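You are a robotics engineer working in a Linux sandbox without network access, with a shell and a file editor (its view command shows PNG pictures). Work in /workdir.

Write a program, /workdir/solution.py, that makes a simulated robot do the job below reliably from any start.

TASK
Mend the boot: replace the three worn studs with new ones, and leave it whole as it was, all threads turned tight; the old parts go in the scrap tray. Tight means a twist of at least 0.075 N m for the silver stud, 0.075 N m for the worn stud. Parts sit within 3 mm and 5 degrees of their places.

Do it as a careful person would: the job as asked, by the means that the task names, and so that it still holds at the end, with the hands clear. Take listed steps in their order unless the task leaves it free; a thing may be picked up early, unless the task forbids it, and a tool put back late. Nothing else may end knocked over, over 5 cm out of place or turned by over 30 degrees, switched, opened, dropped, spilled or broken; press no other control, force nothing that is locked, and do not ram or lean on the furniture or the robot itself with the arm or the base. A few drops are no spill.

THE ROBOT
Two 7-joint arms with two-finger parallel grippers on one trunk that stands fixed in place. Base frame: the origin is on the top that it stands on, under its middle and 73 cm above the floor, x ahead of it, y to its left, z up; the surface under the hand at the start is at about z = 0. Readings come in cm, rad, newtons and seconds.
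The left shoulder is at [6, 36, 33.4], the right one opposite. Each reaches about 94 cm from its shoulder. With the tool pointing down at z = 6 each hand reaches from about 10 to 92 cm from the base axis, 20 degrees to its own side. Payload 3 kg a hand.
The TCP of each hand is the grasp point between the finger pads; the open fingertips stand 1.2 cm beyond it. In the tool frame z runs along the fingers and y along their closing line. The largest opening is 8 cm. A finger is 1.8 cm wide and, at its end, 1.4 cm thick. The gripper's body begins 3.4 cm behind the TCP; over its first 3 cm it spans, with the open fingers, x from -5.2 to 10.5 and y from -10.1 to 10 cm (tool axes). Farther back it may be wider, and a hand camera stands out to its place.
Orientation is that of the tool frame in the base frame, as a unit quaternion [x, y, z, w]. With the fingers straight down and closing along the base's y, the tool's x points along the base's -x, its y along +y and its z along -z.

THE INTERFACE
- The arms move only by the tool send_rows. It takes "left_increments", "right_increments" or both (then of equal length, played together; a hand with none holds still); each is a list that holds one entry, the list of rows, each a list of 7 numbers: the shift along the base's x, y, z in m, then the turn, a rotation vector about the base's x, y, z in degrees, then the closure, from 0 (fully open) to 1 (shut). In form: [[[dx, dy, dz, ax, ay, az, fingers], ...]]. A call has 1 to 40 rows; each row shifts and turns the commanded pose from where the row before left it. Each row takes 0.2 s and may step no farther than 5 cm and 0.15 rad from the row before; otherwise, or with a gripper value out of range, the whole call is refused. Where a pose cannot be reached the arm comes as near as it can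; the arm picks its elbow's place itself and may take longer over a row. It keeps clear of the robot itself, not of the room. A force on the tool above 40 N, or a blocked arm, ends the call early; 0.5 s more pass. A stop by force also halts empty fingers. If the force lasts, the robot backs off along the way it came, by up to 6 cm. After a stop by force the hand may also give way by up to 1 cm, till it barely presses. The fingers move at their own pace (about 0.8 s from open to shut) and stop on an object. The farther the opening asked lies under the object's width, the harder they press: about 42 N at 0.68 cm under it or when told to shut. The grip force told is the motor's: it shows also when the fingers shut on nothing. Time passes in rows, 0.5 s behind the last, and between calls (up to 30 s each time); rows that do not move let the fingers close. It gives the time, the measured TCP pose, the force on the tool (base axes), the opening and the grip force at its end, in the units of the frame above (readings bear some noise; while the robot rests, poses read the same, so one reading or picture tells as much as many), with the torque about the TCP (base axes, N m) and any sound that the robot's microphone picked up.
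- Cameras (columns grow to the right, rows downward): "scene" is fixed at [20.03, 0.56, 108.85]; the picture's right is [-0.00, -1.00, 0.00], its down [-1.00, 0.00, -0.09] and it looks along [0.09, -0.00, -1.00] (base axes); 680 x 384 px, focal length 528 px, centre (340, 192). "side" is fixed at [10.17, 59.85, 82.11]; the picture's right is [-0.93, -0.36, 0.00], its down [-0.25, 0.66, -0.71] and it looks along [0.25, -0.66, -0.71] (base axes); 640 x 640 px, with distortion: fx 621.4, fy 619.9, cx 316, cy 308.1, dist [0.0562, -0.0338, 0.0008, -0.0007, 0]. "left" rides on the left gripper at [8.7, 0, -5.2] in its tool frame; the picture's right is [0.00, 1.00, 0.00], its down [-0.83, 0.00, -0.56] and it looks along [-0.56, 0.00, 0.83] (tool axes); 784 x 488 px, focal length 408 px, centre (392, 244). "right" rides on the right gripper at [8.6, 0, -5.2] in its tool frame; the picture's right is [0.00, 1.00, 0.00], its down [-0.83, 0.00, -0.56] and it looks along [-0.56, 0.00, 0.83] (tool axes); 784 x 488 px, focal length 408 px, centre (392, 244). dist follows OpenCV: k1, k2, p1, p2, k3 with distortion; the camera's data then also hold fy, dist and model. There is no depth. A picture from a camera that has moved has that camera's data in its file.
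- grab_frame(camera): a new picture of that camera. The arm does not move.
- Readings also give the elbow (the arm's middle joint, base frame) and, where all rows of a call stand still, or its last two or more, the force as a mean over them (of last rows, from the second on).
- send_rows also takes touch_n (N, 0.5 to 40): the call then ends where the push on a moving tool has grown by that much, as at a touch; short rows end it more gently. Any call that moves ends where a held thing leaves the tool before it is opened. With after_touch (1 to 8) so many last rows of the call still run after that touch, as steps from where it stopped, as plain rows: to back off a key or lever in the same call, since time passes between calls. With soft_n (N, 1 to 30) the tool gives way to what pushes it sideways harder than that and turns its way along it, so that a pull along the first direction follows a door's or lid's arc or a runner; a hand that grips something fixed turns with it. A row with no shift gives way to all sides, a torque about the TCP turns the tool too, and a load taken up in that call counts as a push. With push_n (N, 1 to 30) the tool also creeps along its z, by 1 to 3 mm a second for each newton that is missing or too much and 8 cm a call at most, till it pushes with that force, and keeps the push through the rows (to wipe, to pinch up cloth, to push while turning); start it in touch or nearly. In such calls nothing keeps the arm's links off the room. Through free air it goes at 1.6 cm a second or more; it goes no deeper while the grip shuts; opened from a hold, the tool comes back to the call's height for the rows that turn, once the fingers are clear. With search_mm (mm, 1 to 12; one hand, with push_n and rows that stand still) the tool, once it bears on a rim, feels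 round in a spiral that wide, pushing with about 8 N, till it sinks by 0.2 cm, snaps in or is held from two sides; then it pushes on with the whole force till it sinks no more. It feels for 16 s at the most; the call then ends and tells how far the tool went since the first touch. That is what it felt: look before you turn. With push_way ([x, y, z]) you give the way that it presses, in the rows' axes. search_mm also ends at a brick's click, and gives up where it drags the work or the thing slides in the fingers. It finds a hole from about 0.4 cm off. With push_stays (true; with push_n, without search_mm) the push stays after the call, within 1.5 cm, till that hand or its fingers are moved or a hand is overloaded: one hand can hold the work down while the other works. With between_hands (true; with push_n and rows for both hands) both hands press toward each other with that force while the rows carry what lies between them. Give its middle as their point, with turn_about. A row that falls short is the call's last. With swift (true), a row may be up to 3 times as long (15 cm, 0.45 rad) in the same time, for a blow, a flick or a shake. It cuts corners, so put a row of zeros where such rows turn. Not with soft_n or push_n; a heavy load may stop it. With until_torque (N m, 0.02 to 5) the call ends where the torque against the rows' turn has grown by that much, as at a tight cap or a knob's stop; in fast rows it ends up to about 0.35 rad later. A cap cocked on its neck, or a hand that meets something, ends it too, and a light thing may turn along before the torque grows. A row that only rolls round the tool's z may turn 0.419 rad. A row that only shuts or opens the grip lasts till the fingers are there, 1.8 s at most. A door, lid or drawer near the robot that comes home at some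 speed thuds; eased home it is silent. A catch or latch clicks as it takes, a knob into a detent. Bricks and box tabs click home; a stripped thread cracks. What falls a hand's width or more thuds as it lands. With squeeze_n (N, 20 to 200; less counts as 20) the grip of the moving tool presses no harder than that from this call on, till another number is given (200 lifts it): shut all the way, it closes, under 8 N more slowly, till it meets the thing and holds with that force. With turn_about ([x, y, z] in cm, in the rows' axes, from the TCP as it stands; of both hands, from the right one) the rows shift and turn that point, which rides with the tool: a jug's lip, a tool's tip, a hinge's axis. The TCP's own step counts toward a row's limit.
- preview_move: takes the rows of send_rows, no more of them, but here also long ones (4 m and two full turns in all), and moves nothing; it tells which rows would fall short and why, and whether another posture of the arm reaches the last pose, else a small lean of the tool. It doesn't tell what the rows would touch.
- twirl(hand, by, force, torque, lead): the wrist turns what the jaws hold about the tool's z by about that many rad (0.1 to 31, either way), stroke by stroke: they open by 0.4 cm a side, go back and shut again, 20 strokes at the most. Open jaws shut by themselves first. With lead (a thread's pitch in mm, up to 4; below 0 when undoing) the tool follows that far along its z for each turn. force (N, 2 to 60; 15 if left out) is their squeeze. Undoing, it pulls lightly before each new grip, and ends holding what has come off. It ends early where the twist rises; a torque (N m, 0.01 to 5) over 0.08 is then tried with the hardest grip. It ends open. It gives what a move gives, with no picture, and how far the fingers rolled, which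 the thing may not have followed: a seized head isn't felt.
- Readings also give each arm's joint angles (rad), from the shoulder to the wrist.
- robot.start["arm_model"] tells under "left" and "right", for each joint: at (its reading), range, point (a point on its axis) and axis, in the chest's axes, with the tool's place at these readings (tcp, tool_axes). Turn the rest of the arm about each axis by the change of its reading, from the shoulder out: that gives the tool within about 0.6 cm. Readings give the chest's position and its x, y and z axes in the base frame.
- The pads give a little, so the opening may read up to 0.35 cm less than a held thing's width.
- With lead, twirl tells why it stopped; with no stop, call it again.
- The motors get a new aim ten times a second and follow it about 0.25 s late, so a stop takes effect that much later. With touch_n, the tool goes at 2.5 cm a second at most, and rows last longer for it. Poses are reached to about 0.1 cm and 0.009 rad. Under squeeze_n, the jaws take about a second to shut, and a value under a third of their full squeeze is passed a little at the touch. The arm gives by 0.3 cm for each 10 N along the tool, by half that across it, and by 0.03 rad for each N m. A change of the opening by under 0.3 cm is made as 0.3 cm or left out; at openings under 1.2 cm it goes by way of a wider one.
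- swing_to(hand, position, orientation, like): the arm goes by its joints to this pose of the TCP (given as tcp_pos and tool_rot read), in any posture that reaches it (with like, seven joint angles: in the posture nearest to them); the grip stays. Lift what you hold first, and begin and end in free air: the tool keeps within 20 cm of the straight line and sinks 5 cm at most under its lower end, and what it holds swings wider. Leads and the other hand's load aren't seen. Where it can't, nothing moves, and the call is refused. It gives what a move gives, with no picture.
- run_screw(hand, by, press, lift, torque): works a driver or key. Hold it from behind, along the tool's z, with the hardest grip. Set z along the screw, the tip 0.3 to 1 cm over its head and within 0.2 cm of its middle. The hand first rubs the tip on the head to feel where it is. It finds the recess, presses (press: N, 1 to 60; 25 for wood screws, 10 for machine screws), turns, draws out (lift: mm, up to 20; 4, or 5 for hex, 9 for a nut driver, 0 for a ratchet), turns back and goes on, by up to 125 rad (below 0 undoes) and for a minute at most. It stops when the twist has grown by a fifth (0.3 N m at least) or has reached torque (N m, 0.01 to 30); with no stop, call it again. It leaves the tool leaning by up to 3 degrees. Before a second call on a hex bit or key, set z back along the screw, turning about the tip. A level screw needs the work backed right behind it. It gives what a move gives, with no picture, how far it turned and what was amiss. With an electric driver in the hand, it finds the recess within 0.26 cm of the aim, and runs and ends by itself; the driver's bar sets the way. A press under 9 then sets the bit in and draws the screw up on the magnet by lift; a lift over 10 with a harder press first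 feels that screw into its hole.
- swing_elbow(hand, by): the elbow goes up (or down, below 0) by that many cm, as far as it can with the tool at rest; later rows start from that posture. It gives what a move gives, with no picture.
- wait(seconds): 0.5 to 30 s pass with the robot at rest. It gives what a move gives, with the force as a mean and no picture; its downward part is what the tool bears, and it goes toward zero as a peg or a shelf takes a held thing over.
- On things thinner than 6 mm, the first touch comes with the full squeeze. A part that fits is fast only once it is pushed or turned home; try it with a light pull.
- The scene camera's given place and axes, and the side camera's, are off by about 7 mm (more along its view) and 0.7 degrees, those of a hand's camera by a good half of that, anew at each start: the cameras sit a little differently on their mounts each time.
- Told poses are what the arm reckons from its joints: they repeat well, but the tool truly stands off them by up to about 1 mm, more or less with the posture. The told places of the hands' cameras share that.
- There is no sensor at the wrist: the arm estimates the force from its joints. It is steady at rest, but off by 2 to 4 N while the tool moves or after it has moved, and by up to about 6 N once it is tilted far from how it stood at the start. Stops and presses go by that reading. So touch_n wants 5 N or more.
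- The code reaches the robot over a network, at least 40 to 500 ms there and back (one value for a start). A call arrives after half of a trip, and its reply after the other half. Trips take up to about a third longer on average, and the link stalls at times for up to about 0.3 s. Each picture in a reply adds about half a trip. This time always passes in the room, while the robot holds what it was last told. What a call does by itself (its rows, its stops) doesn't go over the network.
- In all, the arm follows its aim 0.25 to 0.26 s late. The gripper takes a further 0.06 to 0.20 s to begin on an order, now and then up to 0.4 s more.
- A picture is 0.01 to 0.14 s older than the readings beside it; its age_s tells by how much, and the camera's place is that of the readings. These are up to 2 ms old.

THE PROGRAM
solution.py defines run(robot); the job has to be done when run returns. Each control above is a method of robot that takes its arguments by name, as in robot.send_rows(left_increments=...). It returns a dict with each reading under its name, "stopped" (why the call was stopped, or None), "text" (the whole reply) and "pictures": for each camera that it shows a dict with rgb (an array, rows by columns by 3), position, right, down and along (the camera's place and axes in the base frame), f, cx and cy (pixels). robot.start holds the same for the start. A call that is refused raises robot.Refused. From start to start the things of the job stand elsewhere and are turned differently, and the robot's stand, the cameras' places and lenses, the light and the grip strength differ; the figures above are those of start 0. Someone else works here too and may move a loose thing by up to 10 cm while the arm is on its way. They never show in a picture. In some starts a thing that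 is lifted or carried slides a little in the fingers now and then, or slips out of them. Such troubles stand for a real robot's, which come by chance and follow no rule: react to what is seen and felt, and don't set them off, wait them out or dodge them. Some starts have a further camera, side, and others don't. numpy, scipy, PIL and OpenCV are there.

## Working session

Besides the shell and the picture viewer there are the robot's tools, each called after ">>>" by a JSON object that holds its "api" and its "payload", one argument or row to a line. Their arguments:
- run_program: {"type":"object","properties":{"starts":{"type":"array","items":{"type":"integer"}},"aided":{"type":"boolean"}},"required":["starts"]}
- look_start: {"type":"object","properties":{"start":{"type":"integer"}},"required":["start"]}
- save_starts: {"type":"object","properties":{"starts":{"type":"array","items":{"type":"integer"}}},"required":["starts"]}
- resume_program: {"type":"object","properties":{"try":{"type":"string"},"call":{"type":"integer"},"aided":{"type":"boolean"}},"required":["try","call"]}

Start 0 reads:
clock: 0.0
left_tcp_pos: [46.49, 21.87, 45.85]
left_tool_rot: [0.0, 1.0, 0.0, 0.001]
left_wrist_force: [0.0, 0.0, 0.0]
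left_wrist_torque: [0.0, 0.0, 0.0]
left_width: 7.99
left_finger_force: 0.0
left_joint angles: [0.175, -0.421, 0.134, 2.175, 0.056, 1.382, 0.286]
left_elbow: [0.5, 35.89, 65.61]
right_tcp_pos: [52.24, -28.42, 41.78]
right_tool_rot: [0.0, 1.0, 0.0, 0.0]
right_wrist_force: [0.0, 0.0, 0.0]
right_wrist_torque: [0.0, 0.0, 0.0]
right_width: 7.99
right_finger_force: 0.1
right_joint angles: [0.075, -0.29, 0.077, 2.161, 0.023, 1.269, 0.143]
right_elbow: [4.79, -35.41, 65.99]
chest position: [-0.03, -0.01, 33.39]
chest axes: [[1.0, 0.0004, 0.0], [-0.0004, 1.0, 0.0], [0.0, 0.0, 1.0]]
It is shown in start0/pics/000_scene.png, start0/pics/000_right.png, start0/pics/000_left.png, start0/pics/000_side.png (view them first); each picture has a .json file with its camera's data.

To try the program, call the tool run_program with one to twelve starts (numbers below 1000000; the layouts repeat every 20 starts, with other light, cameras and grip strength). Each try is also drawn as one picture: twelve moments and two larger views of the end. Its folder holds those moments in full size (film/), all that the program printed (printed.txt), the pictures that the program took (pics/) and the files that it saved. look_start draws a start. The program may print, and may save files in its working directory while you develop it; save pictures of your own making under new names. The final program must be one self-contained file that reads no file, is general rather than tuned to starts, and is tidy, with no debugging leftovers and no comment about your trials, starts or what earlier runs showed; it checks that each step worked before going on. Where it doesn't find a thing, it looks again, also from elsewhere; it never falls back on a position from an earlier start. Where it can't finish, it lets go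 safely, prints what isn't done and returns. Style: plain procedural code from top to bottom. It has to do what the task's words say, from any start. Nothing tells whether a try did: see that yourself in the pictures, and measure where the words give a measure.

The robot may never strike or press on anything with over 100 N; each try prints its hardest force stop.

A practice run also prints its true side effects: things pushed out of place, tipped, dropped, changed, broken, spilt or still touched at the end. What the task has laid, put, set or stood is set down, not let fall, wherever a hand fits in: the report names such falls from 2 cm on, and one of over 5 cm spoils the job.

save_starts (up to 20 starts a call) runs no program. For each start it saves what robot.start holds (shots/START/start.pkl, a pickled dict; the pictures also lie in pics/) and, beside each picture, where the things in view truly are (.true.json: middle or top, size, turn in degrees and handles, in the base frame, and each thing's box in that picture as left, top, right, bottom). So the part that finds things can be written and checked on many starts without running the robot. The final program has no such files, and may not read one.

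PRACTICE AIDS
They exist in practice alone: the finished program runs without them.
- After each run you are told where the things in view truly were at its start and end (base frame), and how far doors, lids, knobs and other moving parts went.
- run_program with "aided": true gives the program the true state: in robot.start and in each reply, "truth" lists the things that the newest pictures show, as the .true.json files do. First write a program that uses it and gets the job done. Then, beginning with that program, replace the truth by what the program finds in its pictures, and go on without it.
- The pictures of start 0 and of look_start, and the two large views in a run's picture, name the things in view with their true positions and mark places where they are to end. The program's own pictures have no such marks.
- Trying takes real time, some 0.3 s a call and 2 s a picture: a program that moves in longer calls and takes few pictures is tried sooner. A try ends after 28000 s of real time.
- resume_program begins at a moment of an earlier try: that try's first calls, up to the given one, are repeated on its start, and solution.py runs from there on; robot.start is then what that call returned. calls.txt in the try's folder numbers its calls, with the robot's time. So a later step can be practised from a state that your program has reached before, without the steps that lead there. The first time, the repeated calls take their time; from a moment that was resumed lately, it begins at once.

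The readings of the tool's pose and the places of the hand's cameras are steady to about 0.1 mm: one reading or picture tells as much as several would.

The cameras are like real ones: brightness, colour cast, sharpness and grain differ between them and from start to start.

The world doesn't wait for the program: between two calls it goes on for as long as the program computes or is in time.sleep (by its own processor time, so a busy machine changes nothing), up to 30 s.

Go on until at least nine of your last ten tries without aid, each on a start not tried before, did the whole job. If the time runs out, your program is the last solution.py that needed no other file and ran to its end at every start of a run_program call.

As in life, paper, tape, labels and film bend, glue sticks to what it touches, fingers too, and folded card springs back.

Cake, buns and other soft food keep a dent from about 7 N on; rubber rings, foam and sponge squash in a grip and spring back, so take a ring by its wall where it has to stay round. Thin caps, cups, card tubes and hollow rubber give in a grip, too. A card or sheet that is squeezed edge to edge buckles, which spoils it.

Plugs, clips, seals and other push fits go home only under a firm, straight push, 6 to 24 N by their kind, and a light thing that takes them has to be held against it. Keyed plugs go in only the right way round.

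```bash
cd /workdir; ls -laR . | head -50; cat start0/pics/*.json; nproc; python3 -c "import cv2, scipy, numpy; print(cv2.__version__, scipy.__version__, numpy.__version__)"
```

```text
.:
total 16
drwxr-xr-x  4 agent agent 4096 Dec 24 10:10 .
drwxr-xr-x 22 root  root  4096 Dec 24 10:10 ..
drwxr-xr-x  2 agent agent 4096 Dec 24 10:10 pics
drwxr-xr-x  3 agent agent 4096 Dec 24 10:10 start0

./pics:
total 8
drwxr-xr-x 2 agent agent 4096 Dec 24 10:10 .
drwxr-xr-x 4 agent agent 4096 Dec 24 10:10 ..

./start0:
total 12
drwxr-xr-x 3 agent agent 4096 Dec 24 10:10 .
drwxr-xr-x 4 agent agent 4096 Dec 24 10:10 ..
drwxr-xr-x 2 agent agent 4096 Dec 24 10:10 pics

./start0/pics:
total 1864
drwxr-xr-x 2 agent agent   4096 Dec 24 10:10 .
drwxr-xr-x 3 agent agent   4096 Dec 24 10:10 ..
-rw-r--r-- 1 agent agent    192 Jan  1  1970 000_left.json
-rw-r--r-- 1 agent agent 504580 Jan  1  1970 000_left.png
-rw-r--r-- 1 agent agent    189 Jan  1  1970 000_right.json
-rw-r--r-- 1 agent agent 454815 Jan  1  1970 000_right.png
-rw-r--r-- 1 agent agent    193 Jan  1  1970 000_scene.json
-rw-r--r-- 1 agent agent 341945 Jan  1  1970 000_scene.png
-rw-r--r-- 1 agent agent    273 Jan  1  1970 000_side.json
-rw-r--r-- 1 agent agent 569713 Jan  1  1970 000_side.png
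{"position": [37.77, 21.88, 50.93], "right": [-0.0019, 1.0, 0.0007], "down": [0.8261, 0.0012, 0.5635], "along": [0.5635, 0.0017, -0.8261], "f": 408.4, "cx": 392.0, "cy": 244.0, "age_s": 0.032}{"position": [43.6, -28.43, 47.06], "right": [-0.0015, 1.0, 0.0013], "down": [0.827, 0.0005, 0.5622], "along": [0.5622, 0.0019, -0.827], "f": 408.4, "cx": 392.0, "cy": 244.0, "age_s": 0.04}{"position": [20.03, 0.56, 108.85], "right": [-0.0022, -1.0, 0.0], "down": [-0.9963, 0.0022, -0.0864], "along": [0.0864, -0.0002, -0.9963], "f": 527.5, "cx": 340.0, "cy": 192.0, "age_s": 0.115}{"position": [10.17, 59.85, 82.11], "right": [-0.9339, -0.3576, 0.0], "down": [-0.2523, 0.659, -0.7086], "along": [0.2534, -0.6617, -0.7057], "f": 621.4, "cx": 316.0, "cy": 308.1, "fy": 619.9, "dist": [0.0562, -0.0338, 0.0008, -0.0007, 0], "model": "radial", "age_s": 0.12}2
4.12.0 1.16.1 2.3.5
```

View /workdir/start0/pics/000_scene.png

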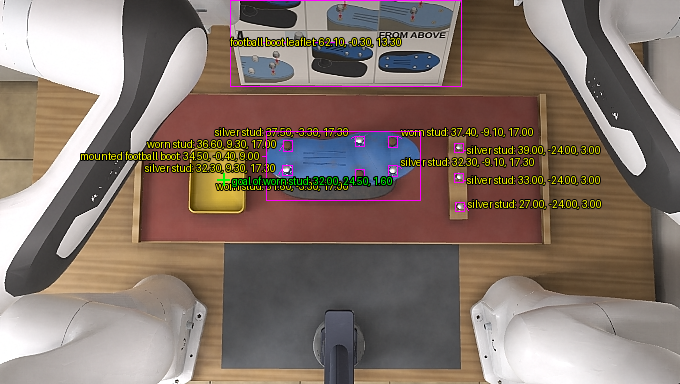

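View /workdir/start0/pics/000_right.png

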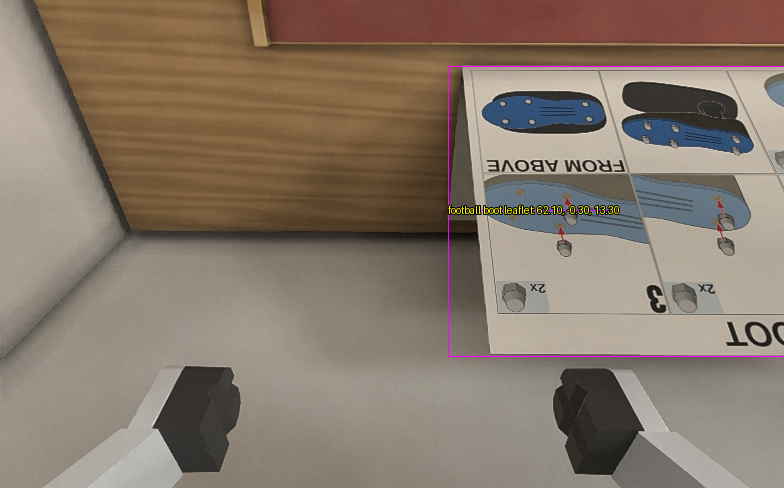

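View /workdir/start0/pics/000_left.png

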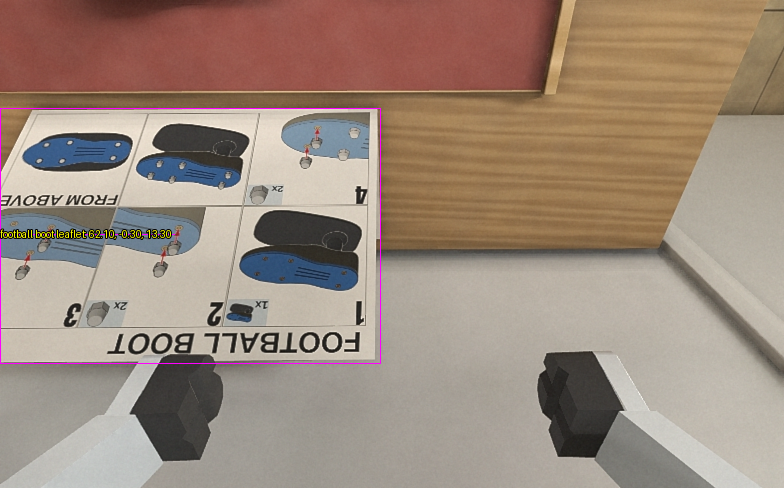

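View /workdir/start0/pics/000_side.png

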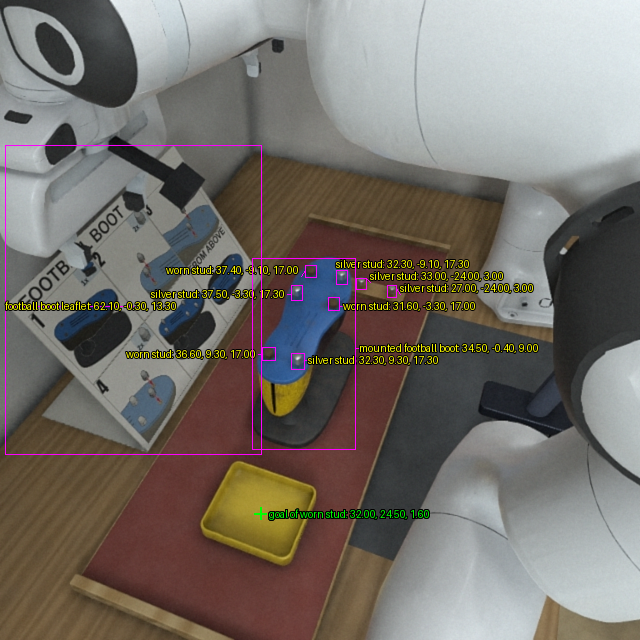

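>>> {"api": "save_starts", "payload": {
  "starts": [0,1,2,3,4,5,6,7,8,9,10,11,12,13,14,15,16,17,18,19]
}}

```text
shots/0: start.pkl, pics/000_scene.true.json, pics/000_right.true.json, pics/000_left.true.json, pics/000_side.true.json
shots/1: start.pkl, pics/000_scene.true.json, pics/000_right.true.json, pics/000_left.true.json, pics/000_side.true.json
shots/2: start.pkl, pics/000_scene.true.json, pics/000_right.true.json, pics/000_left.true.json, pics/000_side.true.json
shots/3: start.pkl, pics/000_scene.true.json, pics/000_right.true.json, pics/000_left.true.json, pics/000_side.true.json
shots/4: start.pkl, pics/000_scene.true.json, pics/000_right.true.json, pics/000_left.true.json, pics/000_side.true.json
shots/5: start.pkl, pics/000_scene.true.json, pics/000_right.true.json, pics/000_left.true.json, pics/000_side.true.json
shots/6: start.pkl, pics/000_scene.true.json, pics/000_right.true.json, pics/000_left.true.json, pics/000_side.true.json
shots/7: start.pkl, pics/000_scene.true.json, pics/000_right.true.json, pics/000_left.true.json, pics/000_side.true.json
shots/8: start.pkl, pics/000_scene.true.json, pics/000_right.true.json, pics/000_left.true.json, pics/000_side.true.json
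shots/9: start.pkl, pics/000_scene.true.json, pics/000_right.true.json, pics/000_left.true.json, pics/000_side.true.json
shots/10: start.pkl, pics/000_scene.true.json, pics/000_right.true.json, pics/000_left.true.json, pics/000_side.true.json
shots/11: start.pkl, pics/000_scene.true.json, pics/000_right.true.json, pics/000_left.true.json, pics/000_side.true.json
shots/12: start.pkl, pics/000_scene.true.json, pics/000_right.true.json, pics/000_left.true.json, pics/000_side.true.json
shots/13: start.pkl, pics/000_scene.true.json, pics/000_right.true.json, pics/000_left.true.json, pics/000_side.true.json
shots/14: start.pkl, pics/000_scene.true.json, pics/000_right.true.json, pics/000_left.true.json, pics/000_side.true.json
shots/15: start.pkl, pics/000_scene.true.json, pics/000_right.true.json, pics/000_left.true.json, pics/000_side.true.json
shots/16: start.pkl, pics/000_scene.true.json, pics/000_right.true.json, pics/000_left.true.json, pics/000_side.true.json
shots/17: start.pkl, pics/000_scene.true.json, pics/000_right.true.json, pics/000_left.true.json, pics/000_side.true.json
shots/18: start.pkl, pics/000_scene.true.json, pics/000_right.true.json, pics/000_left.true.json, pics/000_side.true.json
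shots/19: start.pkl, pics/000_scene.true.json, pics/000_right.true.json, pics/000_left.true.json, pics/000_side.true.json
```

```bash
cd /workdir; ls shots/0 shots/0/pics; cat shots/0/pics/000_scene.true.json; echo; python3 -c "
import pickle
d=pickle.load(open('shots/0/start.pkl','rb'))
for k,v in d.items():
    if k=='pictures':
        for c,p in v.items(): print(c,{a:(b if a!='rgb' else b.shape) for a,b in p.items()})
    else: print(k, repr(v))
"
```

```text
shots/0:
pics
start.pkl

shots/0/pics:
000_left.json
000_left.png
000_left.true.json
000_right.json
000_right.png
000_right.true.json
000_scene.json
000_scene.png
000_scene.true.json
000_side.json
000_side.png
000_side.true.json
{"time_s": 0.0, "things": [{"name": "silver stud", "centre": [32.3, 9.3, 17.3], "size": [1.6, 1.8, 2.4], "yaw": -90.0, "tilt": 0, "foot_top_z": [16.1, 18.5], "box": [282, 165, 292, 175]}, {"name": "silver stud", "centre": [27.0, -24.0, 3.0], "size": [1.6, 1.8, 2.4], "yaw": -90.0, "tilt": 0, "foot_top_z": [1.8, 4.2], "box": [455, 202, 464, 211]}, {"name": "silver stud", "centre": [33.0, -24.0, 3.0], "size": [1.6, 1.8, 2.4], "yaw": -90.0, "tilt": 0, "foot_top_z": [1.8, 4.2], "box": [454, 173, 463, 182]}, {"name": "silver stud", "centre": [37.5, -3.3, 17.3], "size": [1.6, 1.8, 2.4], "yaw": -90.0, "tilt": 0, "foot_top_z": [16.1, 18.5], "box": [355, 136, 364, 146]}, {"name": "silver stud", "centre": [32.3, -9.1, 17.3], "size": [1.6, 1.8, 2.4], "yaw": -90.0, "tilt": 0, "foot_top_z": [16.1, 18.5], "box": [388, 165, 397, 176]}, {"name": "silver stud", "centre": [39.0, -24.0, 3.0], "size": [1.6, 1.8, 2.4], "yaw": -90.0, "tilt": 0, "foot_top_z": [1.8, 4.2], "box": [454, 143, 463, 152]}, {"name": "worn stud", "centre": [36.6, 9.3, 17.0], "size": [1.6, 1.8, 1.8], "yaw": -90.0, "tilt": 0, "foot_top_z":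 [16.1, 17.9], "box": [283, 140, 292, 151]}, {"name": "worn stud", "centre": [31.6, -3.3, 17.0], "size": [1.6, 1.8, 1.8], "yaw": -90.0, "tilt": 0, "foot_top_z": [16.1, 17.9], "box": [355, 169, 364, 180]}, {"name": "worn stud", "centre": [37.4, -9.1, 17.0], "size": [1.6, 1.8, 1.8], "yaw": -90.0, "tilt": 0, "foot_top_z": [16.1, 17.9], "box": [388, 136, 397, 147]}, {"name": "scrap tray", "top": [32.0, 24.5, 1.6], "size": [10.4, 12.4], "yaw": -90.0}, {"name": "mounted football boot", "centre": [34.5, -0.4, 9.0], "size": [27.1, 12.4, 15.5], "yaw": -90.0, "tilt": 0, "foot_top_z": [1.2, 16.7], "box": [266, 131, 420, 200]}, {"name": "football boot leaflet", "centre": [62.1, -0.3, 13.3], "size": [42.0, 19.3, 26.5], "yaw": -90.0, "tilt": 0, "foot_top_z": [0.0, 26.5], "box": [230, 0, 461, 86]}]}
stopped None
text 'clock: 0.0\nleft_tcp_pos: [46.49, 21.87, 45.85]\nleft_tool_rot: [0.0, 1.0, 0.0, 0.001]\nleft_wrist_force: [0.0, 0.0, 0.0]\nleft_wrist_torque: [0.0, 0.0, 0.0]\nleft_width: 7.99\nleft_finger_force: 0.0\nleft_joint angles: [0.175, -0.421, 0.134, 2.175, 0.056, 1.382, 0.286]\nleft_elbow: [0.5, 35.89, 65.61]\nright_tcp_pos: [52.24, -28.42, 41.78]\nright_tool_rot: [0.0, 1.0, 0.0, 0.0]\nright_wrist_force: [0.0, 0.0, 0.0]\nright_wrist_torque: [0.0, 0.0, 0.0]\nright_width: 7.99\nright_finger_force: 0.1\nright_joint angles: [0.075, -0.29, 0.077, 2.161, 0.023, 1.269, 0.143]\nright_elbow: [4.79, -35.41, 65.99]\nchest position: [-0.03, -0.01, 33.39]\nchest axes: [[1.0, 0.0004, 0.0], [-0.0004, 1.0, 0.0], [0.0, 0.0, 1.0]]'
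clock 0.0
left_tcp_pos [46.49, 21.87, 45.85]
left_tool_rot [0.0, 1.0, 0.0, 0.001]
left_wrist_force [0.0, 0.0, 0.0]
left_wrist_torque [0.0, 0.0, 0.0]
left_width 7.99
left_finger_force 0.0
left_joint angles [0.175, -0.421, 0.134, 2.175, 0.056, 1.382, 0.286]
left_elbow [0.5, 35.89, 65.61]
right_tcp_pos [52.24, -28.42, 41.78]
right_tool_rot [0.0, 1.0, 0.0, 0.0]
right_wrist_force [0.0, 0.0, 0.0]
right_wrist_torque [0.0, 0.0, 0.0]
right_width 7.99
right_finger_force 0.1
right_joint angles [0.075, -0.29, 0.077, 2.161, 0.023, 1.269, 0.143]
right_elbow [4.79, -35.41, 65.99]
chest position [-0.03, -0.01, 33.39]
chest axes [[1.0, 0.0004, 0.0], [-0.0004, 1.0, 0.0], [0.0, 0.0, 1.0]]
scene {'position': array([ 20.03,   0.56, 108.85]), 'right': array([-0.0022, -1.    ,  0.    ]), 'down': array([-0.9963,  0.0022, -0.0864]), 'along': array([ 8.640e-02, -2.000e-04, -9.963e-01]), 'f': 527.5, 'cx': 340.0, 'cy': 192.0, 'age_s': 0.115, 'rgb': (384, 680, 3)}
right {'position': array([ 43.6 , -28.43,  47.06]), 'right': array([-0.0015,  1.    ,  0.0013]), 'down': array([8.270e-01, 5.000e-04, 5.622e-01]), 'along': array([ 0.5622,  0.0019, -0.827 ]), 'f': 408.4, 'cx': 392.0, 'cy': 244.0, 'age_s': 0.04, 'rgb': (488, 784, 3)}
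left {'position': array([37.77, 21.88, 50.93]), 'right': array([-1.9e-03,  1.0e+00,  7.0e-04]), 'down': array([0.8261, 0.0012, 0.5635]), 'along': array([ 0.5635,  0.0017, -0.8261]), 'f': 408.4, 'cx': 392.0, 'cy': 244.0, 'age_s': 0.032, 'rgb': (488, 784, 3)}
side {'position': array([10.17, 59.85, 82.11]), 'right': array([-0.9339, -0.3576,  0.    ]), 'down': array([-0.2523,  0.659 , -0.7086]), 'along': array([ 0.2534, -0.6617, -0.7057]), 'f': 621.4, 'cx': 316.0, 'cy': 308.1, 'fy': 619.9, 'dist': array([ 0.0562, -0.0338,  0.0008, -0.0007,  0.    ]), 'model': 'radial', 'age_s': 0.12, 'rgb': (640, 640, 3)}
arm_model {'left': {'at': [0.17383, -0.41975, 0.13387, 2.1752, 0.05515, 1.38143, 0.28623], 'range': [[-2.86234, 2.86234], [-1.72788, 1.72788], [-2.86234, 2.86234], [0.10472, 3.03687], [-2.86234, 2.86234], [-0.57596, 3.12414], [-3.64774, 2.07694]], 'point': [[6.0, 36.0, 0.0], [6.0, 36.0, 0.0], [-6.69, 38.23, 28.86], [0.48, 35.85, 32.19], [38.02, 24.34, 33.12], [38.02, 24.34, 33.12], [46.48, 21.86, 22.44]], 'axis': [[0.0, 0.0, -1.0], [0.173, 0.9849, 0.0], [0.4014, -0.0705, -0.9132], [0.2915, 0.955, 0.0544], [-0.9426, 0.277, 0.1865], [0.282, 0.9594, 0.0002], [-0.0017, 0.0003, 1.0]], 'slides': [False, False, False, False, False, False, False], 'tcp': [46.5, 21.85, 12.44], 'tool_axes': [[-1.0, -0.0003, -0.0017], [-0.0003, 1.0, -0.0003], [0.0017, -0.0003, -1.0]]}, 'right': {'at': [0.07505, -0.28938, 0.07767, 2.16159, 0.02321, 1.26851, 0.14224], 'range': [[-2.86234, 2.86234], [-1.72788, 1.72788], [-2.86234, 2.86234], [0.10472, 3.03687], [-2.86234, 2.86234], [-0.57596, 3.12414], [-3.64774, 2.07694]], 'point': [[6.0, -36.0, 0.0], [6.0, -36.0, 0.0], [-2.99, -36.68, 30.29], [4.82, -35.45, 32.64], [43.51, -29.7, 29.08], [43.51, -29.7, 29.08], [52.22, -28.45, 18.39]], 'axis': [[0.0, 0.0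, 1.0], [-0.075, 0.9972, 0.0], [-0.2845, -0.0214, 0.9584], [-0.1489, 0.9886, -0.0221], [0.945, 0.1357, -0.2976], [-0.1421, 0.9899, 0.0001], [0.0002, 0.0001, -1.0]], 'slides': [False, False, False, False, False, False, False], 'tcp': [52.23, -28.45, 8.38], 'tool_axes': [[-1.0, -0.0003, -0.0002], [-0.0003, 1.0, 0.0001], [0.0002, 0.0001, -1.0]]}}
```

```bash
cd /workdir; mkdir -p tmp; python3 -c "
import pickle, numpy as np, cv2, json
ims=[]
for s in range(20):
    d=pickle.load(open(f'shots/{s}/start.pkl','rb'))
    im=d['pictures']['scene']['rgb'][:,:,::-1].copy()
    cv2.putText(im,str(s),(10,30),0,1,(0,255,0),2)
    ims.append(im)
    print(s, list(d['pictures']), im.shape, d['pictures']['scene']['position'], d['left_tcp_pos'], d['right_tcp_pos'], d['chest position'] if 'chest position' in d else None)
for k in range(4):
    sub=ims[k*6:k*6+6]
    while len(sub)<6: sub.append(np.zeros_like(ims[0]))
    sub=[cv2.resize(i,(680,384)) for i in sub]
    cv2.imwrite(f'tmp/m{k}.png',np.vstack([np.hstack(sub[i:i+2]) for i in (0,2,4)]))
"
```

```text
0 ['scene', 'right', 'left', 'side'] (384, 680, 3) [ 20.03   0.56 108.85] [46.49, 21.87, 45.85] [52.24, -28.42, 41.78] [-0.03, -0.01, 33.39]
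1 ['scene', 'right', 'left', 'side'] (384, 680, 3) [ 11.91   2.12 104.75] [62.29, 21.78, 37.84] [45.64, -29.26, 39.86] [-0.01, 0.0, 33.41]
2 ['scene', 'right', 'left', 'side'] (384, 680, 3) [  9.17   4.15 108.17] [56.14, 29.57, 38.41] [58.0, -30.84, 40.2] [-0.01, 0.0, 33.39]
3 ['scene', 'right', 'left', 'side'] (384, 680, 3) [  9.53  -0.32 104.46] [65.34, 20.16, 39.46] [48.21, -24.31, 39.96] [0.01, -0.01, 33.4]
4 ['scene', 'right', 'left', 'side'] (384, 680, 3) [  5.8   -7.53 109.56] [57.93, 18.94, 46.04] [59.52, -35.46, 45.17] [0.01, 0.01, 33.41]
5 ['scene', 'right', 'left', 'side'] (384, 680, 3) [-9.26  0.3  88.65] [64.96, 16.81, 39.63] [55.47, -36.4, 41.87] [0.01, 0.0, 33.41]
6 ['scene', 'right', 'left', 'side'] (384, 680, 3) [20.73 56.58 84.95] [55.01, 11.96, 45.03] [56.55, -36.72, 42.48] [0.01, -0.0, 33.41]
7 ['scene', 'right', 'left', 'side'] (384, 680, 3) [11.91 75.51 42.55] [68.68, 12.2, 37.22] [47.19, -25.49, 43.01] [0.0, 0.0, 33.41]
8 ['scene', 'right', 'left', 'side'] (384, 680, 3) [-20.57  39.42  79.44] [49.56, 16.44, 43.92] [55.62, -41.04, 43.02] [-0.0, -0.01, 33.39]
9 ['scene', 'right', 'left', 'side'] (384, 680, 3) [  3.76 -20.32 104.93] [47.96, 7.51, 42.06] [59.25, -33.56, 42.08] [0.0, 0.01, 33.42]
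10 ['scene', 'right', 'left', 'side'] (384, 680, 3) [26.74 56.99 87.64] [47.07, 25.25, 39.23] [57.21, -9.53, 35.88] [0.01, 0.01, 33.4]
11 ['scene', 'right', 'left', 'side'] (384, 680, 3) [-21.97  40.15  68.09] [47.99, 6.98, 39.17] [48.52, -45.84, 43.98] [0.0, 0.01, 33.39]
12 ['scene', 'right', 'left', 'side'] (384, 680, 3) [  4.27  -2.96 105.08] [43.29, 29.58, 44.55] [53.44, -19.07, 45.35] [0.0, -0.01, 33.4]
13 ['scene', 'right', 'left', 'side'] (384, 680, 3) [  6.   -56.22  79.22] [58.54, 16.76, 40.78] [49.01, -23.92, 36.12] [-0.01, -0.01, 33.41]
14 ['scene', 'right', 'left', 'side'] (384, 680, 3) [ 17.51 -50.    88.18] [54.44, 16.44, 44.33] [48.23, -25.38, 43.7] [0.01, 0.0, 33.39]
15 ['scene', 'right', 'left', 'side'] (384, 680, 3) [ 22.54  -4.17 110.36] [58.81, 12.42, 38.15] [53.63, -34.57, 46.44] [0.0, 0.0, 33.41]
16 ['scene', 'right', 'left', 'side'] (384, 680, 3) [  6.62  -2.91 106.12] [53.29, 7.99, 37.84] [53.13, -36.33, 38.66] [-0.0, 0.01, 33.4]
17 ['scene', 'right', 'left', 'side'] (384, 680, 3) [  9.63  -4.55 105.48] [63.75, 20.04, 40.54] [56.38, -32.27, 44.45] [-0.0, -0.01, 33.4]
18 ['scene', 'right', 'left', 'side'] (384, 680, 3) [  8.83 -10.05 107.11] [48.29, 18.98, 36.97] [57.64, -28.16, 41.83] [0.01, -0.0, 33.4]
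19 ['scene', 'right', 'left', 'side'] (384, 680, 3) [ 19.02 -50.28  91.79] [50.5, 12.19, 44.58] [45.21, -26.12, 43.79] [0.0, -0.02, 33.39]
```

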